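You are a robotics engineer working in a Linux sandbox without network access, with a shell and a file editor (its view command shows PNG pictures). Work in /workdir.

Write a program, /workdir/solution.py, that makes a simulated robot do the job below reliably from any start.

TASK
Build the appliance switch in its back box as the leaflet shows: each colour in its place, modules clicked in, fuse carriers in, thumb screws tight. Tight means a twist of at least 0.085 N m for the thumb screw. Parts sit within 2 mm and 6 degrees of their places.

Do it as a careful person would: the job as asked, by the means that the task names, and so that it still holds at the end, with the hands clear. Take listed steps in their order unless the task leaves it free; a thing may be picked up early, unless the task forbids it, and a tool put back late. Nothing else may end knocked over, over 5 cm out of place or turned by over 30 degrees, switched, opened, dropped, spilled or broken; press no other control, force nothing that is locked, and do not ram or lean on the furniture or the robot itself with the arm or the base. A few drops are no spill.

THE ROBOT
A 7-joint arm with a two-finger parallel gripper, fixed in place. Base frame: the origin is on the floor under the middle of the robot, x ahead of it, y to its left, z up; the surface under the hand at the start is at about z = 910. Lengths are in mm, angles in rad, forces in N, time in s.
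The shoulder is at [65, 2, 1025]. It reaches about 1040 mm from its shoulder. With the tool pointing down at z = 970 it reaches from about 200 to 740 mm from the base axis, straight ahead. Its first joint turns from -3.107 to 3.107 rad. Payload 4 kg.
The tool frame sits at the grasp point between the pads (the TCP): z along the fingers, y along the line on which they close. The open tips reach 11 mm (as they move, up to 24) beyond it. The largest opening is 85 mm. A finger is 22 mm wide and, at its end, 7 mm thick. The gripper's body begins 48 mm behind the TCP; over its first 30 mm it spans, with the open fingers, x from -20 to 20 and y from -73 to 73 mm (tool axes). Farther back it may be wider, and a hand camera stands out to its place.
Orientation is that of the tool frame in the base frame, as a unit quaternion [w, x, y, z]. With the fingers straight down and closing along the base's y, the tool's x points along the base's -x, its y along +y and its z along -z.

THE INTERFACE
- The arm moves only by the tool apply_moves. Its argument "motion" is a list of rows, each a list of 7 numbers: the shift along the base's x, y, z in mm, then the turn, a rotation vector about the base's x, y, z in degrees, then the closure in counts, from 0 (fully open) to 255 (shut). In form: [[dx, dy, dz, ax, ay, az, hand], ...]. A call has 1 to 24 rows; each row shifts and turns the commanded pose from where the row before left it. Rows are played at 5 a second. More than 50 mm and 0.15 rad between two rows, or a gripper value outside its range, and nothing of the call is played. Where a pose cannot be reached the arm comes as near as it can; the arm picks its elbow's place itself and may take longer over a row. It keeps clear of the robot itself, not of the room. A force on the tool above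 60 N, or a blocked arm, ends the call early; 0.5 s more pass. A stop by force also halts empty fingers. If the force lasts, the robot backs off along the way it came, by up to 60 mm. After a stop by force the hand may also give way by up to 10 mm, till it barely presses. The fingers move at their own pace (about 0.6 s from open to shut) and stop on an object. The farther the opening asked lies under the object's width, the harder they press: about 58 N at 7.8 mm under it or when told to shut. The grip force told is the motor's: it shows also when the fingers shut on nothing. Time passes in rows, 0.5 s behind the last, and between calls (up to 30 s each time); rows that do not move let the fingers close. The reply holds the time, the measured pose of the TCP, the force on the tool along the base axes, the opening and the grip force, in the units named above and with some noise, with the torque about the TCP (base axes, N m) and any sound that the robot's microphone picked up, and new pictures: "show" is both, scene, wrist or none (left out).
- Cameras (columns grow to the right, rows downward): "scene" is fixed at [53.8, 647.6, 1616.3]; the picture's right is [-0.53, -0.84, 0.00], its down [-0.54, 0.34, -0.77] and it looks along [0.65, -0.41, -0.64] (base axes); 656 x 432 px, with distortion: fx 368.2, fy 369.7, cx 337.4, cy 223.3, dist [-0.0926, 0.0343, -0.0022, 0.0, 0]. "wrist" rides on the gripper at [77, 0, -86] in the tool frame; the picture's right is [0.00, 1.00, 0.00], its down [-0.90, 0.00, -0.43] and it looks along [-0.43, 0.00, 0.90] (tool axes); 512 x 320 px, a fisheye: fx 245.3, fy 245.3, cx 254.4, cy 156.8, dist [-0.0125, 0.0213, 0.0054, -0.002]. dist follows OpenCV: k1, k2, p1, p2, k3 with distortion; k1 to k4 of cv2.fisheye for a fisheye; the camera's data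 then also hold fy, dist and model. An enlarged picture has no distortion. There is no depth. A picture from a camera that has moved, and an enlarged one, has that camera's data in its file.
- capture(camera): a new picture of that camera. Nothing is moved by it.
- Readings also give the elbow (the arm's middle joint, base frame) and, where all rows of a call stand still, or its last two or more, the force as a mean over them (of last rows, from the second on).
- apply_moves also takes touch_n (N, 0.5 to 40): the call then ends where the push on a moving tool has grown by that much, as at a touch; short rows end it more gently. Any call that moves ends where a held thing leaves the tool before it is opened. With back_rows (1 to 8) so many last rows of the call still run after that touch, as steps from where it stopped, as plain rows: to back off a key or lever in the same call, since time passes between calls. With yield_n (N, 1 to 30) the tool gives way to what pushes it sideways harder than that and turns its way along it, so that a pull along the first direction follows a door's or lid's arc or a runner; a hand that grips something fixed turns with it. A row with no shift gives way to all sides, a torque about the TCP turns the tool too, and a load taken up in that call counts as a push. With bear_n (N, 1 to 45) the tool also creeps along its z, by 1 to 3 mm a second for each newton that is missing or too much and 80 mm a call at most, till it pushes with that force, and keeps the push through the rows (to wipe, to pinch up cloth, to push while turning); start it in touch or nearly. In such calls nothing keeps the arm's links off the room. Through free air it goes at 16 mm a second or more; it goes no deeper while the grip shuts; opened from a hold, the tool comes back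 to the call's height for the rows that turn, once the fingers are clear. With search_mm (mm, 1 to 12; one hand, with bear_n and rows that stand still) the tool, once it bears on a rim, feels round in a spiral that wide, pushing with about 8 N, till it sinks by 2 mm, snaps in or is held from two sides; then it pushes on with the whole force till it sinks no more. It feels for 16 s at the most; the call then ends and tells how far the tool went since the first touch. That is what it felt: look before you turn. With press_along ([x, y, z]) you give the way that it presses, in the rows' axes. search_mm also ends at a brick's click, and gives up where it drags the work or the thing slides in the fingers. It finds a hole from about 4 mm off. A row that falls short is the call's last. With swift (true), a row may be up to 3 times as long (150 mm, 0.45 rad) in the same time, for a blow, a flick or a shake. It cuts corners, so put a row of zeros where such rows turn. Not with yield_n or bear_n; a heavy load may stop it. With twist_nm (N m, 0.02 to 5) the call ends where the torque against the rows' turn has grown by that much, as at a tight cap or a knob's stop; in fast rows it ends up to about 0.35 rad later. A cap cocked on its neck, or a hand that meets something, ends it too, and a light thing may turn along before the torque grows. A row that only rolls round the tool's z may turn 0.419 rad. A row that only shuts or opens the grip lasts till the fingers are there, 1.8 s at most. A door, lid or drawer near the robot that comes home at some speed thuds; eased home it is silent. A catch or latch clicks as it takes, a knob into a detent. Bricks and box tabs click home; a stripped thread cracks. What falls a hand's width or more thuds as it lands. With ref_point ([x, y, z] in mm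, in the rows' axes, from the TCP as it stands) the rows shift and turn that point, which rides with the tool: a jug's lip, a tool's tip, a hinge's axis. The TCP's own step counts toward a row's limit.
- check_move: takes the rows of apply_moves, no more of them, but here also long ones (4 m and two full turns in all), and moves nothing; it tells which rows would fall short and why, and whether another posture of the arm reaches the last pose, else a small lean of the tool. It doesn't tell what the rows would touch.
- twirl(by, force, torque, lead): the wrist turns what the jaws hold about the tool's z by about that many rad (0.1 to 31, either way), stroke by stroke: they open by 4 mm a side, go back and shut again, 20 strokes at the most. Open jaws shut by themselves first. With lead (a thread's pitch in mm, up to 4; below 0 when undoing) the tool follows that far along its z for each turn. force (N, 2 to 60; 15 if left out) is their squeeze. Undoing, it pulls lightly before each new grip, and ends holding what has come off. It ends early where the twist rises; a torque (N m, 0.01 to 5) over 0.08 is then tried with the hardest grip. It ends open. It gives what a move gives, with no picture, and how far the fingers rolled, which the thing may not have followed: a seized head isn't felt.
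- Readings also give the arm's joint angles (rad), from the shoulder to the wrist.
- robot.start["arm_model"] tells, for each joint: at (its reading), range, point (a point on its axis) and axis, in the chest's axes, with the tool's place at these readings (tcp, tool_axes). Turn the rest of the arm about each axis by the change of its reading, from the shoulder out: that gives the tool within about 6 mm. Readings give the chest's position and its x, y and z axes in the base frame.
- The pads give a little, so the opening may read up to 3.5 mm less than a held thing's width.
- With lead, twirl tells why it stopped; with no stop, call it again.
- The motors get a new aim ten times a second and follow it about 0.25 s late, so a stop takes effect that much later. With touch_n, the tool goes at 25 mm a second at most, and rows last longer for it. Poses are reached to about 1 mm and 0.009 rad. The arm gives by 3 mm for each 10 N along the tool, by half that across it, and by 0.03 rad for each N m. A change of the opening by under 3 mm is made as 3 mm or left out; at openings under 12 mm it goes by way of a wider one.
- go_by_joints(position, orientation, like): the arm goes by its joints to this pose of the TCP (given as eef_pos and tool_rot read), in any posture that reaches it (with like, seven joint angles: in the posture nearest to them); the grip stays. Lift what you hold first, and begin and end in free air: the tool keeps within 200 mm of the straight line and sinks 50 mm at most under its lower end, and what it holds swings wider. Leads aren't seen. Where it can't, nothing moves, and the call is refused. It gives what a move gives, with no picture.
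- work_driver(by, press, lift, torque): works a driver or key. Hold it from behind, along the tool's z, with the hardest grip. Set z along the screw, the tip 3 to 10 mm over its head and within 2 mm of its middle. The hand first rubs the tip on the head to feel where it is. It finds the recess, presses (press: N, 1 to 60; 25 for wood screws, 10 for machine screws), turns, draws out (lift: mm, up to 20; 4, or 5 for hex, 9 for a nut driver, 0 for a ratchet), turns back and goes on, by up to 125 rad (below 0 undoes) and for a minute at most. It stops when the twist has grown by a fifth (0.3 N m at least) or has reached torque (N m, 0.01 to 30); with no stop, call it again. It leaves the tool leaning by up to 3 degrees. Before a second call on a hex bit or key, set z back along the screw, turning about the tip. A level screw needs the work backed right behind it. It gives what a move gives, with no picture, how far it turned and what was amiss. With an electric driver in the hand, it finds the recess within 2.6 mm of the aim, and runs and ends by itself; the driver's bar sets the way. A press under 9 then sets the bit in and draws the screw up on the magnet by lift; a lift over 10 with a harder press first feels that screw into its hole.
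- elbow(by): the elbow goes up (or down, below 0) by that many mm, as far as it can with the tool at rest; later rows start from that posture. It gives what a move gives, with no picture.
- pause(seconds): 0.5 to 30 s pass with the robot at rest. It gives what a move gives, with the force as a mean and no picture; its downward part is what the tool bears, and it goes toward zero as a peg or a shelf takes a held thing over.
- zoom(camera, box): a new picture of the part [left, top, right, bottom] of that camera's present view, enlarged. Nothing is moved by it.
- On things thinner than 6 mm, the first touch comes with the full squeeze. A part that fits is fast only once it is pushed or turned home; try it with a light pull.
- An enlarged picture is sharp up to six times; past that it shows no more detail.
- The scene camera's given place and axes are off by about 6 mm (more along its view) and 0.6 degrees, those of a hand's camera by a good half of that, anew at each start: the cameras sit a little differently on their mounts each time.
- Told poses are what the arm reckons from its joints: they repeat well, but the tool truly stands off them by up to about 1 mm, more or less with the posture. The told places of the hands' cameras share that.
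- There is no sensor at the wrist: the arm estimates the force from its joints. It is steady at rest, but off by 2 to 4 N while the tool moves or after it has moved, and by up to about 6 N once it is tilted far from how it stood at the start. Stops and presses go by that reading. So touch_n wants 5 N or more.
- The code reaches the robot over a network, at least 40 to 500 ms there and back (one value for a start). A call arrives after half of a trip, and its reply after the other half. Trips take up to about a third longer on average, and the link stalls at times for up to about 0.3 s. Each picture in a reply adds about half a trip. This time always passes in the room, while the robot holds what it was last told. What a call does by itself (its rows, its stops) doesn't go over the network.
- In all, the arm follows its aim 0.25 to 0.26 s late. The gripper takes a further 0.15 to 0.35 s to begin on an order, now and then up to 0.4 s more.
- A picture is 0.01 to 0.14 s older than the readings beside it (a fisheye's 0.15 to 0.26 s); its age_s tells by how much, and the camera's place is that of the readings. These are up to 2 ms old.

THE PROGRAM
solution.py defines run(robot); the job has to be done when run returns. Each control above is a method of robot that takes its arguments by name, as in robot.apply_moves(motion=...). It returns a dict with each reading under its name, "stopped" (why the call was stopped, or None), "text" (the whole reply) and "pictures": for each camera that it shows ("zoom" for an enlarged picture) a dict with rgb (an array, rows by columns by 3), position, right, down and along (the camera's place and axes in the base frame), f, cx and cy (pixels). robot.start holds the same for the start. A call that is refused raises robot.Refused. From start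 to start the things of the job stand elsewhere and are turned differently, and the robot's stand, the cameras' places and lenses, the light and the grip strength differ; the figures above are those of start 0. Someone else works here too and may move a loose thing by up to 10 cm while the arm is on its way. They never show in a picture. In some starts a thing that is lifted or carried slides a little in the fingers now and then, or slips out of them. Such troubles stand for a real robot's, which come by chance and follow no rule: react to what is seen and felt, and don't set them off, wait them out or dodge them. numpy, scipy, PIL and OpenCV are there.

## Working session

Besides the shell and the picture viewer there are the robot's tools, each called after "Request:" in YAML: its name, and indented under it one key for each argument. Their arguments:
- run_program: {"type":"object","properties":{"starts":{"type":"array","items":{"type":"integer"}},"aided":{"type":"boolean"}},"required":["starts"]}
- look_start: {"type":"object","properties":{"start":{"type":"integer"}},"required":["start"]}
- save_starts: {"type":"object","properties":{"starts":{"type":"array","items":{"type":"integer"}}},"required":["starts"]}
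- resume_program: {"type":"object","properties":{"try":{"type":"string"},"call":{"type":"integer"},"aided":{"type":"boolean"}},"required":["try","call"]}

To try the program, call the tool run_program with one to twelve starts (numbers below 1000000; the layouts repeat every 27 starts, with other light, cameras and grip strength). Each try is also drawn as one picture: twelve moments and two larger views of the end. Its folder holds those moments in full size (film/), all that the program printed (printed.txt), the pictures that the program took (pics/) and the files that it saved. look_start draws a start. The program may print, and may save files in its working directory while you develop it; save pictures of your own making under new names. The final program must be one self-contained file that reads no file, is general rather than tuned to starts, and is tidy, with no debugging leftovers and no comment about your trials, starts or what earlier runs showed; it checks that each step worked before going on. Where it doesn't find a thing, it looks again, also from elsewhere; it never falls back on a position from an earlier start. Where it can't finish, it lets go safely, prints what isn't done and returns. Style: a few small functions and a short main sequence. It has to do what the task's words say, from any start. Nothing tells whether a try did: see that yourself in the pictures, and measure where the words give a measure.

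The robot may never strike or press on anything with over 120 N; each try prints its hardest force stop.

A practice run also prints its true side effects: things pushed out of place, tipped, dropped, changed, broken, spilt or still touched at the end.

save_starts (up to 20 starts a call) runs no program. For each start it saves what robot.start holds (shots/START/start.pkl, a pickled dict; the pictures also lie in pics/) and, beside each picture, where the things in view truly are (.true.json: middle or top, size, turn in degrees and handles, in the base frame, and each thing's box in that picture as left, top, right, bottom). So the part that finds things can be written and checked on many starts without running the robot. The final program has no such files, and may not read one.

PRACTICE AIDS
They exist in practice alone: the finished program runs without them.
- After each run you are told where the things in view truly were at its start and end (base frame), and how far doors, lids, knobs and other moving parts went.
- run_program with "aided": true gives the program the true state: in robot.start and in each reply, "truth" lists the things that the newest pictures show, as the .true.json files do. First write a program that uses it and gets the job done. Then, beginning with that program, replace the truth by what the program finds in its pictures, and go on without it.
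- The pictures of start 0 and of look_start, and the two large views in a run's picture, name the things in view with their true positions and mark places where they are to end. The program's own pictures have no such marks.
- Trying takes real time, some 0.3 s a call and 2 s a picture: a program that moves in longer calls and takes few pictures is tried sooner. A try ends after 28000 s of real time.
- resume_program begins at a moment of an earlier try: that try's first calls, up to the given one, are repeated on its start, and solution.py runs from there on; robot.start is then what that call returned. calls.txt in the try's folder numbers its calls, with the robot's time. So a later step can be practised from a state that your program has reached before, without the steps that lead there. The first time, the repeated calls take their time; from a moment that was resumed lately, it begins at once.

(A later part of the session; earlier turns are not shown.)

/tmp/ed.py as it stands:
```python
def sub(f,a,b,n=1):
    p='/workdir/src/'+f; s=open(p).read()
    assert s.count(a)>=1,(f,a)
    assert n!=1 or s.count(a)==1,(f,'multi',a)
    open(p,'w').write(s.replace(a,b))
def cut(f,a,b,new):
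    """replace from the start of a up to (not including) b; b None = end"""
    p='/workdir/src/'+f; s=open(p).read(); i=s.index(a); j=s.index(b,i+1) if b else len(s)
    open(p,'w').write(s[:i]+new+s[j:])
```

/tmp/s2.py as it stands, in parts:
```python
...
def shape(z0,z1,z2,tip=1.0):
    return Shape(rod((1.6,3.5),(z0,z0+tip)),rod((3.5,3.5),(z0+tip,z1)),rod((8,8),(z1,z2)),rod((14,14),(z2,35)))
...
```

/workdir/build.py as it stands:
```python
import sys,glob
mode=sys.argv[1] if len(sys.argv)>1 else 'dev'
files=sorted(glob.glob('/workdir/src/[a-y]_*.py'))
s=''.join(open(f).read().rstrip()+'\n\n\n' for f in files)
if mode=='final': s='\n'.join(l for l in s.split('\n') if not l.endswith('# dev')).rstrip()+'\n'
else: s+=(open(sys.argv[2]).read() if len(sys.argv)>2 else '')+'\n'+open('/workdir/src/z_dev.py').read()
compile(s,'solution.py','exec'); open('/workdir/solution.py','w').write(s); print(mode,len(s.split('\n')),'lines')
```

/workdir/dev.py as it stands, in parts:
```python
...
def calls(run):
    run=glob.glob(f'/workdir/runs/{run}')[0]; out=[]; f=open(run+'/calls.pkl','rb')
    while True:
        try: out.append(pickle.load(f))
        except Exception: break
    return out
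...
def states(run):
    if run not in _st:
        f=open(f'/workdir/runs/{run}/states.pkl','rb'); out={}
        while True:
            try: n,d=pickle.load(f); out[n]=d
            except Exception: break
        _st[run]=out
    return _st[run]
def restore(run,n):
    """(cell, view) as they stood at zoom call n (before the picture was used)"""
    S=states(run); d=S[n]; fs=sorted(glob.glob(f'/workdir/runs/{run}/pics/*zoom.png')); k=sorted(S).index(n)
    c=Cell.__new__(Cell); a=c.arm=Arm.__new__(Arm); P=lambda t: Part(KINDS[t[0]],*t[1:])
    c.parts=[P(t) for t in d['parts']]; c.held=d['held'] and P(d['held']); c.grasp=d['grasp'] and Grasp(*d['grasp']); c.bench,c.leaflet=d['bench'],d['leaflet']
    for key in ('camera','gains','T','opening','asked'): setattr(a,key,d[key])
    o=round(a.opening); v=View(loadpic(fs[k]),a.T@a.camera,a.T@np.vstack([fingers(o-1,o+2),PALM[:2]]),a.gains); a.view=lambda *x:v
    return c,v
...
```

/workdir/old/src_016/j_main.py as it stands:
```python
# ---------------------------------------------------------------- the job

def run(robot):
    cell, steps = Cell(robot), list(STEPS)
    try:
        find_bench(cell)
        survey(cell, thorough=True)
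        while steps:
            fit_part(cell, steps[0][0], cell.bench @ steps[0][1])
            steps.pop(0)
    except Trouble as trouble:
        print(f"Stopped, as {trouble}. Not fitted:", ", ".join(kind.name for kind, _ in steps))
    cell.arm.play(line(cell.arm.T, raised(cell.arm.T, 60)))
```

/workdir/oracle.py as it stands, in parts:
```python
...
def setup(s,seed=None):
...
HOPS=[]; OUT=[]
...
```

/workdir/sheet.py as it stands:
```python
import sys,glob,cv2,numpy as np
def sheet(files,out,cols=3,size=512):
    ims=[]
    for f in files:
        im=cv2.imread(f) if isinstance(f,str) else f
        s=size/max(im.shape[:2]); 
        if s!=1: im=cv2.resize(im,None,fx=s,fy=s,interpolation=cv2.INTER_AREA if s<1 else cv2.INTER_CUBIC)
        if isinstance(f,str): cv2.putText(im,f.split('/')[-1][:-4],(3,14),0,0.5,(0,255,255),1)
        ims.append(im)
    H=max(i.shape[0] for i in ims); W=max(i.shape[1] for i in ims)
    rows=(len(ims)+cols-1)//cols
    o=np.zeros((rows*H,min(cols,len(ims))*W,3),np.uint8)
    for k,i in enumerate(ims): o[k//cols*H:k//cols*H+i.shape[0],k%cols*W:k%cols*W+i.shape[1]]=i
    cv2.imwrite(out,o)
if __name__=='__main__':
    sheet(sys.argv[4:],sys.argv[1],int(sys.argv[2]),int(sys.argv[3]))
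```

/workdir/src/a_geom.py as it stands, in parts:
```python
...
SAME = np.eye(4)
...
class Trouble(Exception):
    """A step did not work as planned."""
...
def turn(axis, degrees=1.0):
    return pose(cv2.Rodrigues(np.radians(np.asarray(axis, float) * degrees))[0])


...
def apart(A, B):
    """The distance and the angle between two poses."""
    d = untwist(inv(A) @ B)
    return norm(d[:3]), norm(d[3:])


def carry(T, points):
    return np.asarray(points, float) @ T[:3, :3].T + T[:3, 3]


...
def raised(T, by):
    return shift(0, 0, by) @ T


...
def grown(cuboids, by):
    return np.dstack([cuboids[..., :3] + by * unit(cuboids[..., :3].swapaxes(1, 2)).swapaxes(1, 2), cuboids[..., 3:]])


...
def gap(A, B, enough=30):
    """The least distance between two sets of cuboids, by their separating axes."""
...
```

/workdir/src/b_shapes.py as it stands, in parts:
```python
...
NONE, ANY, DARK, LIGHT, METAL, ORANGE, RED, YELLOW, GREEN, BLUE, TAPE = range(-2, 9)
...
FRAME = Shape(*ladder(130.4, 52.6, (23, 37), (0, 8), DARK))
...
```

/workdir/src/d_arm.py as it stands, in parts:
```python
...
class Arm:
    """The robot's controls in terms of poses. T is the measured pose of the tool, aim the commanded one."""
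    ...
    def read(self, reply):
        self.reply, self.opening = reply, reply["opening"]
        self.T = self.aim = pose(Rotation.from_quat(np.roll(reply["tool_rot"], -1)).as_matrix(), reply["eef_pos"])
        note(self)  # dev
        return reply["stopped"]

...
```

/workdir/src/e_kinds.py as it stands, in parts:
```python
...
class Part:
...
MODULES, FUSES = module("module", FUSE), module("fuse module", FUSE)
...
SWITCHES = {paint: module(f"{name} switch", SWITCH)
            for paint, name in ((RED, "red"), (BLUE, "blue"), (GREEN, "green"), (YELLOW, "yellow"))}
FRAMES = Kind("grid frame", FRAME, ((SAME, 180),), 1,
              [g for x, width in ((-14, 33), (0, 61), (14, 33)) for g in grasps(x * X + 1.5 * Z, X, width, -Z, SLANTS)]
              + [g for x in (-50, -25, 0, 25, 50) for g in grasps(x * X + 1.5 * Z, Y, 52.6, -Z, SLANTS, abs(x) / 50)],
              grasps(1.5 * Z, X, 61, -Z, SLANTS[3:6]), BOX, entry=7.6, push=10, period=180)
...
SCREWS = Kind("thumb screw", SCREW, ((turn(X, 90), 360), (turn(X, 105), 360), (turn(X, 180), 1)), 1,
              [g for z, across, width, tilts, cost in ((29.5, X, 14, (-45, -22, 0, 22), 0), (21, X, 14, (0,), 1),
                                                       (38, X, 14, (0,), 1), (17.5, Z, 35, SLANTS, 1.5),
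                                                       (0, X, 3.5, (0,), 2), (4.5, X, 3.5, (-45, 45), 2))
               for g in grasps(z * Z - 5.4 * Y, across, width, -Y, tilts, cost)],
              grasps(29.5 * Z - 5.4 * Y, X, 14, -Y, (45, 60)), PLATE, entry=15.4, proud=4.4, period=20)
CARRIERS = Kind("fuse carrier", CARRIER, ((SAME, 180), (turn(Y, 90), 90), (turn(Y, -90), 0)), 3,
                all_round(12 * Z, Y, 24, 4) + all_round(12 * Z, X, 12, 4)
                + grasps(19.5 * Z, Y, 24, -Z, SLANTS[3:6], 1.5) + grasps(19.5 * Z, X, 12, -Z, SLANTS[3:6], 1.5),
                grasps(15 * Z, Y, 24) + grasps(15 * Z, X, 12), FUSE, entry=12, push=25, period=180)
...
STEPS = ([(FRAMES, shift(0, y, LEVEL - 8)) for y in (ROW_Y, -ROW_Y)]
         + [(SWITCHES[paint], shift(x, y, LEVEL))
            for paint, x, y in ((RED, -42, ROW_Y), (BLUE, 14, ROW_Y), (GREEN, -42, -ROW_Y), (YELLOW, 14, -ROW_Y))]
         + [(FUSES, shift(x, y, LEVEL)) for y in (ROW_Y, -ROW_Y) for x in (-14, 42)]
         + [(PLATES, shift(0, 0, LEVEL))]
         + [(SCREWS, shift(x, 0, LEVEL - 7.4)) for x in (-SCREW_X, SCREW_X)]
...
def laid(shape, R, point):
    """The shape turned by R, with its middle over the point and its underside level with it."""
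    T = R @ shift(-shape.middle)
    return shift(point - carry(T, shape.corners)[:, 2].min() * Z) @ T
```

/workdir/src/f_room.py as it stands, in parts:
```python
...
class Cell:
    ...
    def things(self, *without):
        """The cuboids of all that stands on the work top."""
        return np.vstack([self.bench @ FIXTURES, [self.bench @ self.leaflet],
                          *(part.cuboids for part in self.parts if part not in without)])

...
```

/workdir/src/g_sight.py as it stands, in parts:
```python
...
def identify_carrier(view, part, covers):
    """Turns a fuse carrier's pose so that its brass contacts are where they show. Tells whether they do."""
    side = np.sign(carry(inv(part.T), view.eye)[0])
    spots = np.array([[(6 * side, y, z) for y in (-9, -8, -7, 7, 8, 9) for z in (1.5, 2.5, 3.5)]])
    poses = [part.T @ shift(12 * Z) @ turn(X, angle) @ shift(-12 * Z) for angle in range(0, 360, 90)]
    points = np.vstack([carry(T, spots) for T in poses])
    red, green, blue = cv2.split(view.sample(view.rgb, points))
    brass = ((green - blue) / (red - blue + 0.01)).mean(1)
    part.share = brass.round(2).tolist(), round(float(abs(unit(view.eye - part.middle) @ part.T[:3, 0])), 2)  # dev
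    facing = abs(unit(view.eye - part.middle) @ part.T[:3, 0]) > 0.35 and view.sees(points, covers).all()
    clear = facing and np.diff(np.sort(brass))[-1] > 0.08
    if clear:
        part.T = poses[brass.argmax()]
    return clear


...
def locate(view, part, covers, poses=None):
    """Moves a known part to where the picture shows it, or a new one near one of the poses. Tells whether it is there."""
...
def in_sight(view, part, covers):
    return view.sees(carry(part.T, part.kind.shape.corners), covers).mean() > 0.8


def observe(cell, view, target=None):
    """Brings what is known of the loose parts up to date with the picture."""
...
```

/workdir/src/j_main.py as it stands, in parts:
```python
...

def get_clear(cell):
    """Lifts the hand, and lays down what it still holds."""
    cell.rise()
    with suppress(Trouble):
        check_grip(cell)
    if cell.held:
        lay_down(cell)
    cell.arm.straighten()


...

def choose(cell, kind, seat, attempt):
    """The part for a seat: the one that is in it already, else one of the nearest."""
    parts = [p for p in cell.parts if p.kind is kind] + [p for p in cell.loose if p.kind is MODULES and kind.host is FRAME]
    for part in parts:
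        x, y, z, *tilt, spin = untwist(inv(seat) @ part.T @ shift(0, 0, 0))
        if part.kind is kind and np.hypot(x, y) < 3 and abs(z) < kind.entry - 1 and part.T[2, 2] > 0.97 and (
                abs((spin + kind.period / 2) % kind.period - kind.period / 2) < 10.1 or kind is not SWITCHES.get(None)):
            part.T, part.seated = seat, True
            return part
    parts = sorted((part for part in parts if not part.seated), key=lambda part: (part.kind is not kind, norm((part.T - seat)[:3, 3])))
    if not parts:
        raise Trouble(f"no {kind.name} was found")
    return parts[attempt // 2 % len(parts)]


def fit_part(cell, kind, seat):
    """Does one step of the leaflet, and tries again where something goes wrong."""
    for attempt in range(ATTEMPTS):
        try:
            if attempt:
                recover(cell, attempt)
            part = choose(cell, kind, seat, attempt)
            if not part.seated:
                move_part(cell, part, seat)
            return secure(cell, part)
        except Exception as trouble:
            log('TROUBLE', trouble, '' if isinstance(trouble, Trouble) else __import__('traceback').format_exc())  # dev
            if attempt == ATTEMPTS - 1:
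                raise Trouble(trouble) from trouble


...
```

```bash
cd /workdir && cat dev.py oracle.py shw.py ed.py; ls runs | tail -40
```

```text
import pickle,sys,json,glob,time,os
sys.path.insert(0,'/workdir')
def _load():
    for f in sorted(glob.glob('/workdir/src/[a-y]_*.py')):
        exec(compile(open(f).read(),f,'exec'),globals())
_load()
from sheet import sheet
np.set_printoptions(precision=2,suppress=True,linewidth=200)
def start(s): return pickle.load(open(f'/workdir/shots/{s}/start.pkl','rb'))
def truth(s):
    out=[]
    for f in sorted(glob.glob(f'/workdir/shots/{s}/pics/*.true.json')):
        j=json.load(open(f))
        for t in (j if isinstance(j,list) else j['things']):
            if not any(t['name']==o['name'] and t['centre']==o['centre'] for o in out): out.append(t)
    return out
def true_bench(s):
    p=[t for t in truth(s) if t['name']=='face plate'][0]
    return shift(*p['centre'][:2],910)@turn(Z,p['yaw'])@shift(-285.5,35.5,0)
def tpose(t):
    n=t['name']; c=np.array(t['centre']); R=turn(Z,t['yaw'])
    if 'module' in n: sh=FUSE if 'fuse' in n else SWITCH; R=R@turn(Y,-t['tilt'])
    elif 'screw' in n: sh=SCREW; R=R@turn(X,t['tilt'])
    else: sh={'grid frame':FRAME,'fuse carrier':CARRIER,'face plate':PLATE}[n]
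    return sh,shift(c)@R@shift(-sh.middle)
def loadpic(f):
    f=f[:-4] if f.endswith('.png') else f
    d=json.load(open(f+'.json')); d['rgb']=cv2.imread(f+'.png')[:,:,::-1].copy(); return d
def pinhole(p):
    p=dict(p); K=np.array([[p['f'],0,p['cx']],[0,p['fy'],p['cy']],[0,0,1]]); K2=K.copy(); K2[1,1]=p['f']
    if p['model']=='radial': p['rgb']=cv2.undistort(p['rgb'],K,np.array(p['dist'],float),None,K2)
    else:
        K2[0,0]=K2[1,1]=p['f']=200; p['rgb']=cv2.fisheye.undistortImage(p['rgb'],K,np.array(p['dist'],float),None,K2)
    return p
def bgr(view): return np.clip(view.rgb*255,0,255).astype(np.uint8)[:,:,::-1].copy()
def draw(im,view,shape,T,col=(0,255,0)):
    s=im.shape[1]/view.size[0]
    for u in (view.project(carry(T,shape.outline(carry(inv(T),view.eye))[0]))+.5)*s-.5:
        if abs(u).max()<4000: cv2.circle(im,(int(u[0]*16),int(u[1]*16)),6,col,-1,cv2.LINE_AA,4)
    return im
def wire(im,view,cuboids,col=(0,255,255)):
    s=im.shape[1]/view.size[0]; C=np.array(list(product((-1,1),repeat=3)))
    for B in cuboids:
        P=carry(B,C)
        for i in range(8):
            for j in range(i):
                if abs(C[i]-C[j]).sum()==2:
                    Q=P[i]+(P[j]-P[i])*np.linspace(0,1,20)[:,None]; Q=Q[(Q-view.eye)@view.T[:3,2]>15]
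                    if len(Q)>1: cv2.line(im,*[tuple((view.project(q)*s).clip(-3e4,3e4).astype(int).tolist()) for q in (Q[0],Q[-1])],col,1,cv2.LINE_AA)
    return im
def log(*a): pass
def note(a): pass
def calls(run):
    run=glob.glob(f'/workdir/runs/{run}')[0]; out=[]; f=open(run+'/calls.pkl','rb')
    while True:
        try: out.append(pickle.load(f))
        except Exception: break
    return out
class Fake:
    """Kinematic stand-in."""
    class Refused(Exception): pass
    def __init__(s,k):
        s.start=start(k); s.T=pose(Rotation.from_quat(np.roll(s.start['tool_rot'],-1)).as_matrix(),s.start['eef_pos']); s.o=85; s.t=0; s.cam=inv(s.T)@camera_pose(s.start['pictures']['wrist'])
    def reply(s): return dict(stopped=None,text='',t=s.t,eef_pos=s.T[:3,3].copy(),tool_rot=np.roll(Rotation.from_matrix(s.T[:3,:3]).as_quat(),1),opening=s.o,wrist_force=[0,0,0],**{'joint angles':joints_for(s.T)})
    def apply_moves(s,motion,**k):
        for r in motion:
            assert norm(r[:3])<=50 and norm(r[3:6])<=8.59,r
            s.T=pose((turn(r[3:6])@s.T)[:3,:3],s.T[:3,3]+r[:3]); s.o=(255-r[6])/3; s.t+=.2
        s.t+=.7; return s.reply()
    def go_by_joints(s,position,orientation,like): s.T=pose(Rotation.from_quat(np.roll(orientation,-1)).as_matrix(),position); return s.reply()
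    def zoom(s,camera,box):
        C=s.T@s.cam; return dict(pictures=dict(zoom=dict(rgb=np.zeros((64,64,3),np.uint8),position=C[:3,3],right=C[:3,0],down=C[:3,1],along=C[:3,2],f=50,cx=32,cy=32)))
def tool(r): return pose(Rotation.from_quat(np.roll(r['tool_rot'],-1)).as_matrix(),r['eef_pos'])
def views(run,mount=SAME,only=None):
    """[View with .n .truth .tool] of a run"""
    C=calls(run); fs=sorted(glob.glob(f'/workdir/runs/{run}/pics/*zoom.png')); out=[]; k=0
    w=wood_colour(np.float32(loadpic(glob.glob(f'/workdir/runs/{run}/pics/000_wrist.png')[0])['rgb']/255)); gains=WOOD*w[1]/w
    cam=inv(tool(C[0][3]))@camera_pose(C[0][3]['pictures']['wrist'])@mount
    for n,name,kw,r in C:
        if 'eef_pos' in r: T,o=tool(r),round(r['opening'])
        if name=='zoom':
            if only is None or only(k,n):
                v=View(loadpic(fs[k]),T@cam,T@np.vstack([fingers(o-1,o+2),PALM[:2]]),gains); v.n,v.truth,v.tool,v.o=n,r.get('truth'),T,o; out.append(v)
            k+=1
    return out
def show(cell,p): return f"{p.kind.name} {carry(inv(cell.bench), p.middle).round(1)} m {getattr(p,'match',0):.2f} s {getattr(p,'support',0):.2f}"
KINDS={k.name:k for k in [k for k,_ in STEPS]+[MODULES,BOXES]}
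_st={}
def states(run):
    if run not in _st:
        f=open(f'/workdir/runs/{run}/states.pkl','rb'); out={}
        while True:
            try: n,d=pickle.load(f); out[n]=d
            except Exception: break
        _st[run]=out
    return _st[run]
def restore(run,n):
    """(cell, view) as they stood at zoom call n (before the picture was used)"""
    S=states(run); d=S[n]; fs=sorted(glob.glob(f'/workdir/runs/{run}/pics/*zoom.png')); k=sorted(S).index(n)
    c=Cell.__new__(Cell); a=c.arm=Arm.__new__(Arm); P=lambda t: Part(KINDS[t[0]],*t[1:])
    c.parts=[P(t) for t in d['parts']]; c.held=d['held'] and P(d['held']); c.grasp=d['grasp'] and Grasp(*d['grasp']); c.bench,c.leaflet=d['bench'],d['leaflet']
    for key in ('camera','gains','T','opening','asked'): setattr(a,key,d[key])
    o=round(a.opening); v=View(loadpic(fs[k]),a.T@a.camera,a.T@np.vstack([fingers(o-1,o+2),PALM[:2]]),a.gains); a.view=lambda *x:v
    return c,v
def overlay(c,v,scale=1,text=''):
    im=cv2.resize(bgr(v),None,fx=scale,fy=scale)
    for p in c.parts+([Part(c.held.kind,c.arm.T@c.held.T)] if c.held else []):
        if (p.middle-v.eye)@v.T[:3,2]>40 and abs(v.project(p.middle)-256).max()<400:
            pts=carry(p.T,p.kind.shape.outline(carry(inv(p.T),v.eye))[0]); pts=pts[v.sees(pts,grown(c.things(p),-.3))]
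            for u in (v.project(pts)+.5)*scale-.5: cv2.circle(im,(int(u[0]*16),int(u[1]*16)),8,(255,255,0) if p.seated else (0,255,0),-1,cv2.LINE_AA,4)
    cv2.putText(im,str(text),(3,16),0,.55,(0,255,255),1); return im
"""Kinematic run of the whole job with perfect perception: tests planning and routing."""
from dev import *
import dev, random
G=dev.__dict__
def setup(s,seed=None):
    cell=Cell(Fake(s)); cell.bench=B=true_bench(s); cell.parts=[Part(BOXES,B,True)]
    cell.leaflet=shift(-45,240,0)@LEAFLET_LEAN@cuboid((-222,222),(-6,40),(0,312))
    src=s if seed is None else seed%14
    M=B@inv(true_bench(src))
    for t in truth(src):
        k=[k for k,_ in STEPS if k.name in t['name']]
        if not k: continue
        sh,T=tpose(t); k=k[0]; T=M@T
        low=carry(T,sh.corners)[:,2].min()-910
        T=shift(0,0,(22 if k is PLATES else low if k is SCREWS and low>2 else 0)-low)@T
        if seed is not None and k.host in (FRAME,FUSE): T=shift(carry(T,sh.middle))@turn(Z,random.Random(seed+len(cell.parts)).uniform(0,360))@shift(-carry(T,sh.middle))@T
        cell.parts.append(Part(k,T,False,True))
    r=random.Random(seed or s)
    while True:
        T=laid(SCREW,turn(Z,r.uniform(0,360))@turn(X,90),carry(B,(r.uniform(60,370),r.uniform(-130,230),0)))
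        if gap(T@SCREW.cuboids,cell.things())>3: break
    cell.parts.append(Part(SCREWS,T,False,True))
    for p in cell.loose:
        if gap(p.cuboids,(B@cell.leaflet)[None])<3: cell.leaflet=shift(0,60,0)@cell.leaflet
    cell.arm.robot.T=home(B[:3,3]); cell.arm.read(cell.arm.robot.reply())
    return cell
def grip(self,o):
    self.asked=min(max(o,0),85); self.play([self.aim]); w=getattr(self,'width',0); self.opening=max(self.opening,w)
_read=Arm.read
def read(self,r):
    x=_read(self,r); c=G.get('CELL')
    if c and c.held: self.opening=max(self.opening,c.grasp.width)
    return x
Arm.read=read; Arm.grip=grip
_take=take
def take2(cell,part,grasp):
    cell.arm.width=grasp.width; HOPS.append(part.kind.name[:3]); _take(cell,part,grasp); cell.arm.width=0
G['take']=take2; G['observe']=lambda *a:None; G['refine']=lambda v,s,T,*a,**k:(T,.8)
Fake.twirl=lambda s,**k:dict(s.reply(),stopped='twist')
Arm.view=lambda *a:None
HOPS=[]; OUT=[]
def log(*a):
    if a[0]=='TROUBLE': OUT.append(str(a[1]))
G['log']=log; G['range']=lambda *a:range(*((3,) if a==(10,) else a))
_route=Cell.route
def job(s,seed=None):
    cell=setup(s,seed); HOPS.clear(); t0=time.time(); bad=[]
    for kind,seat in STEPS:
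        OUT.clear(); seat=cell.bench@seat
        try: fit_part(cell,kind,seat)
        except Trouble as e:
            p=min((p for p in cell.loose if p.kind is kind),key=lambda p:norm(p.middle-seat[:3,3]),default=None)
            bad.append(f"FAIL {kind.name} {carry(inv(cell.bench),p.middle).round()[:2] if p else ''} r{norm((p.middle-SHOULDER)[:2]) if p else 0:.0f} {set(OUT)}")
            if cell.held: cell.held=None
            if p: cell.parts.remove(p)
            cell.parts.append(Part(kind,seat,True)); continue
        if OUT: bad.append(f"{kind.name} {len(OUT)} {set(OUT)}")
    print(s,seed,'hops',len(HOPS),'sim',round(cell.arm.robot.t),'cpu',round(time.time()-t0),*bad,sep=' ',flush=True)
if __name__=='__main__':
    for a in sys.argv[1:]:
        job(*map(int,a.split(',')))
"""shw.py run:n[:after] ... -> v/a.png with overlays"""
from dev import *
args=[a for a in sys.argv[1:] if ':' in a]; opt=[int(a) for a in sys.argv[1:] if ':' not in a]+[4,380][len(sys.argv)-1-len(args):]
ims=[]
for a in args:
    R,ns=a.split(':'); R=R.replace('_','_start')
    for n in ns.split(','):
        raw=n.endswith('r'); n=int(n.rstrip('r')); c,v=restore(R,n)
        im=bgr(v) if raw else overlay(c,v,1); f=f'/tmp/{a.split(":")[0]}_{n}{"r"*raw}.png'; cv2.imwrite(f,im); ims.append(f)
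sheet(ims,'v/a.png',*opt[:2])
def sub(f,a,b,n=1):
    p='/workdir/src/'+f; s=open(p).read()
    assert s.count(a)>=1,(f,a)
    assert n!=1 or s.count(a)==1,(f,'multi',a)
    open(p,'w').write(s.replace(a,b))
def cut(f,a,b,new):
    """replace from the start of a up to (not including) b; b None = end"""
    p='/workdir/src/'+f; s=open(p).read(); i=s.index(a); j=s.index(b,i+1) if b else len(s)
    open(p,'w').write(s[:i]+new+s[j:])
002_start1
003_start0
004_start0
005_start0
006_start1
006_start10
006_start3
006_start5
006_start7
006_start8
007_start0
008_start0
009_start0
010_start0
011_start0
012_start0
013_start0
014_start0
015_start0
015_start10
015_start11
015_start2
015_start3
015_start4
015_start6
015_start7
015_start8
015_start9
016_start2
017_start0
017_start10
017_start3
017_start4
017_start6
017_start7
```

```bash
cd /workdir && python3 - <<'E'
from ed import *
cut('j_main.py','def choose(','def fit_part(','''def in_seat(part, seat):
    x, y, z = carry(inv(seat), part.T[:3, 3])
    return np.hypot(x, y) < 3 and abs(z) < part.kind.entry - 1 and part.T[2, 2] > 0.97


def choose(cell, kind, seat, attempt):
    """The part for a seat: the one that is in it already, else one of the nearest."""
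    for part in cell.parts:
        if part.kind is kind and in_seat(part, seat):
            part.T, part.seated = seat, True
            return part
    parts = [part for part in cell.loose if part.kind is kind or part.kind is MODULES and kind.host is FRAME]
    if not parts:
        raise Trouble(f"no {kind.name} was found")
    parts.sort(key=lambda part: (part.kind is not kind, norm((part.T - seat)[:3, 3])))
    return parts[attempt // 2 % len(parts)]


''')
sub('j_main.py','''the job

def get_clear''','''the job

ATTEMPTS = 10  # at each step


def get_clear''')
E
python3 build.py dev && cat > /tmp/t1.py <<'E'
from dev import *
import dev
G=dev.__dict__
R=sys.argv[1]
S=states(R); C={n:r for n,_,_,r in calls(R)}
for n in sorted(S):
    d=S[n]
    if d['held']: continue
    c,v=restore(R,n)
    for p in c.loose:
        if p.kind in SWITCHES.values() or p.kind is CARRIERS:
            covers=grown(c.things(p),-.3)
            if in_sight(v,p,covers) and norm(v.eye-p.middle)<240:
                T0=p.T; p.share=None; p.sure=False
                try: ok=locate(v,p,covers)
                except Trouble: continue
                print(n,p.kind.name[:6],ok,round(norm(v.eye-p.middle)),p.T[2,:3].round(1),p.share,p.sure,'FLIP' if apart(T0,p.T)[1]>30 else '')
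E
python3 - <<'E' 2>&1 | awk 'NR%3==0' | head -70
import sys; sys.argv=['','017_start3']; exec(open('/tmp/t1.py').read())
E
```

```text
dev 1572 lines
76 fuse c True 220 [-0.  0.  1.] ([0.4300000071525574, 0.36000001430511475, 0.33000001311302185, 0.38999998569488525], 0.3) False 
103 red sw True 180 [ 1.  -0.   0.1] (0.89, 192, 0.86, 0.08) True 
145 blue s True 180 [ 1.  -0.   0.1] (0.87, 192, 0.88, -0.16) True 
187 fuse c True 228 [0. 0. 1.] ([0.46000000834465027, 0.4000000059604645, 0.33000001311302185, 0.3799999952316284], 0.24) False 
215 fuse c True 125 [0. 0. 1.] ([0.5099999904632568, 0.41999998688697815, 0.33000001311302185, 0.41999998688697815], 0.53) False 
508 fuse c True 196 [0. 0. 1.] ([0.5299999713897705, 0.4300000071525574, 0.3499999940395355, 0.46000000834465027], 0.1) False 
552 fuse c True 188 [-0.  0.  1.] ([0.5099999904632568, 0.4000000059604645, 0.33000001311302185, 0.4099999964237213], 0.38) True 
```

```bash
cd /workdir && cat > /tmp/t1.py <<'E'
from dev import *
import dev
for R in sys.argv[1:]:
  S=states(R); sw=[]; ca=[]
  for n in sorted(S):
    d=S[n]
    if d['held']: continue
    c,v=restore(R,n)
    for p in c.loose:
        if p.kind in SWITCHES.values() or p.kind is CARRIERS:
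            covers=grown(c.things(p),-.3)
            if in_sight(v,p,covers) and norm(v.eye-p.middle)<240:
                T0=p.T; p.share=None; p.sure=False
                try: ok=locate(v,p,covers)
                except Trouble: continue
                if not ok: print(R,n,p.kind.name,'GONE',p.match,p.support); continue
                if p.kind is CARRIERS: ca.append((n,[round(x,2) for x in p.share[0]],p.share[1],int(p.sure),'FLIP' if apart(T0,p.T)[1]>30 else ''))
                elif p.share and len(p.share)>2: sw.append((n,p.kind.name[:2],p.share[2:],'FLIP' if apart(T0,p.T)[1]>30 else ''))
  print(R,'sw',*sw); print('  ca',*[c for c in ca if c[2]>.33][:12],sep='\n    ')
E
python3 - <<'E' 2>&1 | head -70
import sys; sys.argv=['','017_start3','017_start4','017_start6']; exec(open('/tmp/t1.py').read())
E
```

```text
017_start3 sw (103, 're', (0.86, 0.08), '') (114, 're', (0.87, 0.09), '') (145, 'bl', (0.88, -0.16), '') (156, 'bl', (0.89, -0.19), '') (175, 'gr', (0.63, -0.07), '') (187, 'gr', (0.53, -0.09), '') (215, 'ye', (0.89, 0.61), '') (227, 'ye', (0.87, 0.62), '')
  ca
    (76, [0.47, 0.4, 0.32, 0.39], 0.65, 0, '')
    (92, [0.5, 0.42, 0.35, 0.43], 0.59, 0, '')
    (215, [0.51, 0.42, 0.33, 0.42], 0.53, 0, '')
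    (519, [0.51, 0.4, 0.32, 0.38], 0.39, 1, '')
    (552, [0.51, 0.4, 0.33, 0.41], 0.38, 1, '')
017_start4 sw (80, 're', (0.78, 0.06), '') (91, 're', (0.87, 0.09), '') (109, 'bl', (0.86, -0.18), '') (120, 'bl', (0.88, -0.2), '') (160, 'gr', (0.53, -0.07), '') (178, 'ye', (0.86, 0.61), '') (190, 'ye', (0.87, 0.61), '')
  ca
017_start6 sw (91, 're', (0.8, 0.06), '') (102, 're', (0.87, 0.09), '') (121, 'bl', (0.82, -0.2), '') (133, 'bl', (0.85, -0.2), '') (162, 'gr', (0.49, -0.07), '') (190, 'ye', (0.89, 0.6), '') (201, 'ye', (0.87, 0.6), '')
  ca
    (47, [0.47, 0.36, 0.29, 0.4], 0.41, 0, '')
```

```bash
cd /workdir && python3 - <<'E'
from ed import *
sub('g_sight.py','''    part.share = brass.round(2).tolist(), round''','''    brass = brass - np.roll(brass, 2)
    part.share = [round(float(b), 2) for b in brass[:2]], round''')
sub('g_sight.py','''np.diff(np.sort(brass))[-1] > 0.08''','''np.diff(np.sort(brass))[-1] > 0.07''')
E
cat > /tmp/t2.py <<'E'
from dev import *
import dev
G=dev.__dict__
OUT=[]
def lg(*a):
    if a[0].strip() in('gone','new'): OUT.append(a[0].strip()+' '+a[1])
G['log']=lg
for R in sys.argv[1:]:
  S=states(R); t0=time.time(); k=0
  for n in sorted(S):
    d=S[n]
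    if d['held'] or n<22: continue
    c,v=restore(R,n); OUT.clear(); k+=1
    observe(c,v)
    if OUT and n>50: print(R,n,*OUT,sep=' | ')
  print(R,k,(time.time()-t0)/k)
E
python3 - <<'E' 2>&1 | cut -c1-260 | head -70
import sys; sys.argv=['','017_start3','017_start4']; exec(open('/tmp/t2.py').read())
E
```

```text
017_start3 | 256 | gone thumb screw [142.7 175.9  12.6] m -0.04 s 0.42
017_start3 | 411 | gone fuse carrier [ 62.5 104.1  11.7] m 0.22 s 0.55 | new thumb screw [142.9 175.5   7.1] m 0.50 s 0.55
017_start3 | 421 | new fuse carrier [ 62.9 104.   11.9] m 0.58 s 0.55
017_start3 75 0.8563947200775146
017_start4 | 608 | new thumb screw [-429.8  184.8    7.1] m 0.40 s 0.42
017_start4 142 0.7095171028459576
```

```bash
cd /workdir && python3 shw.py 017_3:256,411,421 017_4:608 4 400; grep -n "thumb screw" runs/017_start3/log.txt | grep -v "\]    \." | head -20 | cut -c1-200
```

```text
29:[21 50s]   new thumb screw [132.5  75.4   7.1] up [0. 1. 0.] m 0.62 s 0.53  | thumb  err [-0.5  0.6 -0.1]
30:[21 50s]   new thumb screw [149.9 -32.1  12.6] up [-0.   0.9 -0.4] m 0.33 s 0.43  | thumb  err [-88.7  64.3   5.4]
62:[31 77s]   new thumb screw [137.9 178.5  12.6] up [-0.   0.9 -0.3] m 0.57 s 0.51  | thumb  err [ 68.5 -76.2   5.4]
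66:[33 80s]   seen thumb screw [131.8  75.5   7.1] up [0. 1. 0.] m 0.45 s 0.54  | thumb  err [ 0.1  1.  -0.1]
67:[33 80s]   seen thumb screw [144.3 175.5  12.7] up [-0.   0.9 -0.3] m 0.33 s 0.41  | thumb  err [ 61.8 -78.6   5.4]
70:[35 87s]   seen thumb screw [133.7  76.    7.1] up [0. 1. 0.] m 0.56 s 0.56  | thumb  err [-0.9 -0.7 -0.1]
75:[37 92s]   new thumb screw [160.9 -81.2  12.6] up [-0.   0.9 -0.3] m 0.46 s 0.36  | thumb  err [-131.2   91.3    5.4]
79:[39 97s]   seen thumb screw [132.8  72.8   6.9] up [0. 1. 0.] m 0.60 s 0.51  | thumb  err [-2.5  2.2 -0.3]
80:[39 97s]   gone thumb screw [149.9 -32.1  12.6] up [-0.   0.9 -0.4] m 0.31 s 0.33  | thumb  err [-88.7  64.3   5.4]
81:[39 97s]   seen thumb screw [140.5 176.3  12.6] up [-0.   0.9 -0.3] m 0.43 s 0.44  | thumb  err [ 65.1 -76.5   5.4]
82:[39 97s]   gone thumb screw [160.9 -81.2  12.6] up [-0.   0.9 -0.3] m 0.30 s 0.35  | thumb  err [-131.2   91.3    5.4]
85:[41 101s]   seen thumb screw [133.   76.2   6.9] up [0. 1. 0.] m 0.54 s 0.58  | thumb  err [-0.3 -0.4 -0.3]
87:[43 104s]   seen thumb screw [142.7 175.9  12.6] up [-0.   0.9 -0.3] m 0.25 s 0.35  | thumb  err [ 63.3 -77.7   5.4]
91:[47 112s]   seen thumb screw [133.3  74.9   7. ] up [0. 1. 0.] m 0.58 s 0.55  | thumb  err [-1.4  0.3 -0.3]
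371:[256 574s]   gone thumb screw [142.7 175.9  12.6] up [-0.   0.9 -0.3] m -0.05 s 0.00  | thumb  err [ 63.3 -77.7   5.4]
577:[411 904s]   seen thumb screw [132.   75.3   7. ] up [0. 1. 0.] m 0.61 s 0.49  | thumb  err [-0.2  1.  -0.3]
578:[411 904s]   new thumb screw [143.  176.3   7. ] up [-0.  1. -0.] m 0.50 s 0.55  | thumb  err [ 63.4 -78.2  -0.2]
591:[421 920s]   seen thumb screw [140.3 178.1   7. ] up [ 0.  1. -0.] m 0.58 s 0.52  | thumb  err [ 66.5 -77.6  -0.2]
594:[423 924s]   seen thumb screw [143.3 177.2   7. ] up [ 0.  1. -0.] m 0.52 s 0.52  | thumb  err [ 63.8 -79.1  -0.3]
602:[429 937s] plan thumb screw [(0, 9, 1.7), (60, 9, 1.2), (60, 0, 1.5), (7, 0, 2.4)] 206
```

View /workdir/v/a.png

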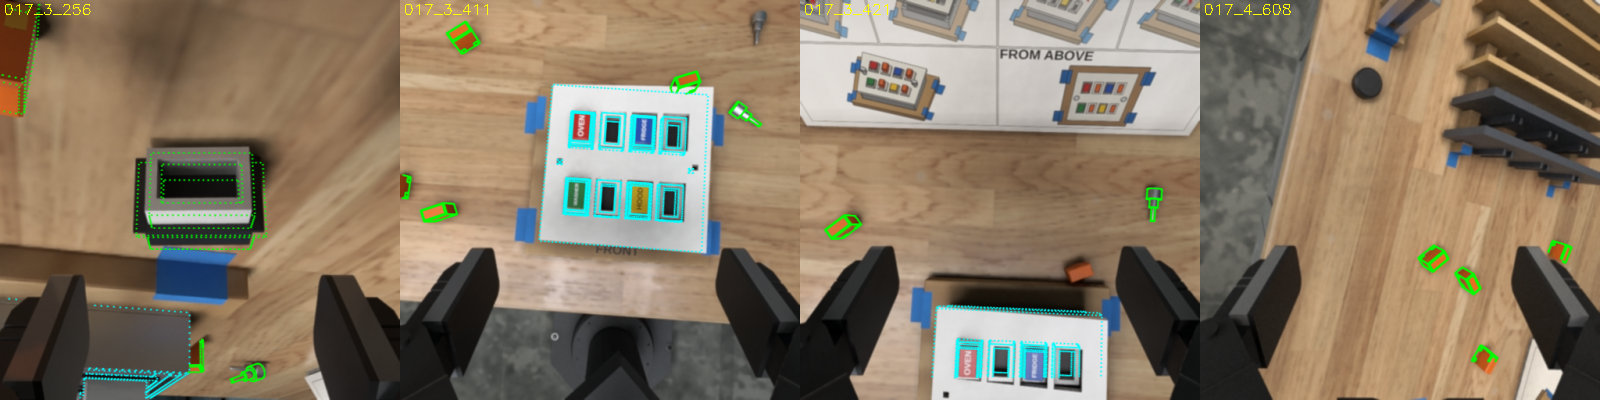

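```bash
cd /workdir && python3 - <<'E'
from ed import *
sub('j_main.py','(part.kind is not kind, norm(','(part.kind is not kind, not part.sure, norm(')
s=open('oracle.py').read()
s=s.replace("Arm.view=lambda *a:None","""Arm.view=lambda *a:True
G['search_box']=G['search_clutter']=lambda *a:None; G['ATTEMPTS']=3
_tighten=tighten
def tighten2(cell,screw):
    cell.arm.width=14; _tighten(cell,screw); cell.arm.width=0
G['tighten']=tighten2""").replace("; G['range']=lambda *a:range(*((3,) if a==(10,) else a))","")
s=s.replace("OUT.append(str(a[1]))","OUT.append(str(a[1])+str(a[2])[-300:])")
open('oracle.py','w').write(s)
E
(python3 oracle.py 0 1 2 3 4 5 6 > /tmp/o1.txt 2>&1 &  python3 oracle.py 7 8 9 10 11 12 13 > /tmp/o2.txt 2>&1; wait); cat /tmp/o1.txt /tmp/o2.txt | cut -c1-400
```

```text
0 None hops 28 sim 851 cpu 23 FAIL face plate  r0 {'the face plate is not home', 'no face plate was found'} FAIL thumb screw  r0 {'no thumb screw was found', 'the thumb screw is not home'} FAIL thumb screw  r0 {'no thumb screw was found'}
1 None hops 32 sim 940 cpu 30 FAIL face plate  r0 {'the face plate is not home', 'no face plate was found'} FAIL thumb screw  r0 {'no thumb screw was found', 'the thumb screw is not home'} FAIL thumb screw  r0 {'no thumb screw was found'}
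2 None hops 32 sim 945 cpu 37 FAIL face plate  r0 {'the face plate is not home', 'no face plate was found'} FAIL thumb screw  r0 {'no thumb screw was found', 'the thumb screw is not home'} FAIL thumb screw  r0 {'no thumb screw was found'}
3 None hops 35 sim 955 cpu 37 FAIL face plate  r0 {'the face plate is not home', 'no face plate was found'} FAIL thumb screw  r0 {'no thumb screw was found', 'the thumb screw is not home'} FAIL thumb screw  r0 {'no thumb screw was found'}
4 None hops 32 sim 941 cpu 31 FAIL face plate  r0 {'the face plate is not home', 'no face plate was found'} FAIL thumb screw  r0 {'no thumb screw was found', 'the thumb screw is not home'} FAIL thumb screw  r0 {'no thumb screw was found'}
5 None hops 32 sim 899 cpu 26 FAIL face plate  r0 {'the face plate is not home', 'no face plate was found'} FAIL thumb screw  r0 {'no thumb screw was found', 'the thumb screw is not home'} FAIL thumb screw  r0 {'no thumb screw was found'}
6 None hops 30 sim 871 cpu 23 FAIL face plate  r0 {'the face plate is not home', 'no face plate was found'} FAIL thumb screw  r0 {'no thumb screw was found', 'the thumb screw is not home'} FAIL thumb screw  r0 {'no thumb screw was found'}
7 None hops 29 sim 929 cpu 28 FAIL face plate  r0 {'no face plate was found', 'the face plate is not home'} FAIL thumb screw  r0 {'no thumb screw was found', 'the thumb screw is not home'} FAIL thumb screw  r0 {'no thumb screw was found'}
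8 None hops 33 sim 949 cpu 30 FAIL face plate  r0 {'no face plate was found', 'the face plate is not home'} FAIL thumb screw  r0 {'no thumb screw was found', 'the thumb screw is not home'} FAIL thumb screw  r0 {'no thumb screw was found'}
9 None hops 33 sim 946 cpu 30 FAIL face plate  r0 {'no face plate was found', 'the face plate is not home'} FAIL thumb screw  r0 {'no thumb screw was found', 'the thumb screw is not home'} FAIL thumb screw  r0 {'no thumb screw was found'}
10 None hops 31 sim 918 cpu 26 FAIL face plate  r0 {'no face plate was found', 'the face plate is not home'} FAIL thumb screw  r0 {'no thumb screw was found', 'the thumb screw is not home'} FAIL thumb screw  r0 {'no thumb screw was found'}
11 None hops 36 sim 963 cpu 32 FAIL face plate  r0 {'no face plate was found', 'the face plate is not home'} FAIL thumb screw  r0 {'no thumb screw was found', 'the thumb screw is not home'} FAIL thumb screw  r0 {'no thumb screw was found'}
12 None hops 33 sim 950 cpu 33 FAIL face plate  r0 {'no face plate was found', 'the face plate is not home'} FAIL thumb screw  r0 {'no thumb screw was found', 'the thumb screw is not home'} FAIL thumb screw  r0 {'no thumb screw was found'}
13 None hops 30 sim 880 cpu 23 FAIL face plate  r0 {'no face plate was found', 'the face plate is not home'} FAIL thumb screw  r0 {'no thumb screw was found', 'the thumb screw is not home'} FAIL thumb screw  r0 {'no thumb screw was found'}
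```

```bash
cd /workdir && python3 - <<'E'
s=open('oracle.py').read()
s=s.replace("G['tighten']=tighten2","""G['tighten']=tighten2
_feel=Arm.feel
def feel(self,goal,force=6): return _feel(self,raised(goal,4) if self.asked==0 else goal,force)
Arm.feel=feel""")
open('oracle.py','w').write(s)
open('/tmp/odd.py','w').write('''
from oracle import *
import oracle
def trial(s,name,seed):
    cell=setup(s); r=random.Random(seed); B=cell.bench
    kind,R={'screw_up':(SCREWS,turn(X,180)),'screw':(SCREWS,turn(X,105)),'car_down':(CARRIERS,turn(X,180)),'car_end':(CARRIERS,turn(X,90)),'car_side':(CARRIERS,turn(Y,90)),'car_side2':(CARRIERS,turn(Y,-90)),
      'mod_other':(SWITCHES[RED],turn(Y,84.3)),'mod_end':(SWITCHES[RED],turn(X,81.5)),'mod_down':(FUSES,turn(Y,180)),'mod_up':(SWITCHES[RED],SAME),'frame_down':(FRAMES,turn(X,180))}[name]
    k=[i for i,(kk,_) in enumerate(STEPS) if kk is kind][0]
    for kk,seat in STEPS[:k]:
        cell.parts.remove([p for p in cell.loose if p.kind is kk][0]); cell.parts.append(Part(kk,B@seat,True,True))
    cell.parts=[p for p in cell.parts if p.seated or p.kind is not kind]
    while True:
        T=laid(kind.shape,turn(Z,r.uniform(0,360))@R,carry(B,(r.uniform(-330,330),r.uniform(-120,210),0)))
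        if gap(T@kind.shape.cuboids,cell.things())>1: break
    cell.parts.append(Part(kind,T,False,True)); HOPS.clear(); OUT.clear()
    try: fit_part(cell,kind,B@STEPS[k][1]); return str(len(HOPS))+'!'*len(OUT)
    except Trouble as e: return f"F({carry(inv(B),T[:3,3])[:2].round()} {gap(T@kind.shape.cuboids,cell.things(*[p for p in cell.parts if p.kind is kind])):.0f} {str(e)[:30]})"
for name in sys.argv[1:]:
    t0=time.time(); print(name,*[trial(i%14,name,i) for i in range(14)],round(time.time()-t0),flush=True)
''')
E
export PYTHONPATH=/workdir; (python3 /tmp/odd.py screw_up screw car_down car_end car_side car_side2 > /tmp/o1.txt 2>&1 &  python3 /tmp/odd.py mod_other mod_end mod_down mod_up > /tmp/o2.txt 2>&1; wait); cat /tmp/o1.txt /tmp/o2.txt | cut -c1-600
```

```text
Traceback (most recent call last):
  File "/tmp/odd.py", line 2, in <module>
    from oracle import *
  File "/workdir/oracle.py", line 2, in <module>
    from dev import *
  File "/workdir/dev.py", line 6, in <module>
    _load()
    ~~~~~^^
  File "/workdir/dev.py", line 5, in _load
    exec(compile(open(f).read(),f,'exec'),globals())
    ~~~~^^^^^^^^^^^^^^^^^^^^^^^^^^^^^^^^^^^^^^^^^^^^
  File "/workdir/src/a_geom.py", line 12, in <module>
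    import cv2
ModuleNotFoundError: No module named 'cv2'
Traceback (most recent call last):
  File "/tmp/odd.py", line 2, in <module>
    from oracle import *
  File "/workdir/oracle.py", line 2, in <module>
    from dev import *
  File "/workdir/dev.py", line 6, in <module>
    _load()
    ~~~~~^^
  File "/workdir/dev.py", line 5, in _load
    exec(compile(open(f).read(),f,'exec'),globals())
    ~~~~^^^^^^^^^^^^^^^^^^^^^^^^^^^^^^^^^^^^^^^^^^^^
  File "/workdir/src/a_geom.py", line 12, in <module>
    import cv2
ModuleNotFoundError: No module named 'cv2'
```

```bash
cd /workdir && echo $PYTHONPATH; cat > rx <<'E'
#!/bin/bash
# rx script args : run a /tmp script from /workdir
f=$1; shift; cd /workdir; python3 -c "import sys; sys.argv=['']+sys.argv[1:]; exec(open('$f').read())" "$@"
E
chmod +x rx
(./rx /tmp/odd.py screw_up screw car_down car_end car_side car_side2 > /tmp/o1.txt 2>&1 &  ./rx /tmp/odd.py mod_other mod_end mod_down mod_up > /tmp/o2.txt 2>&1; wait); cat /tmp/o1.txt /tmp/o2.txt | cut -c1-600
```

```text
Still running in the background as job /tmp/bash_jobs.1000/e18fecc97825 (pid 5841).
```

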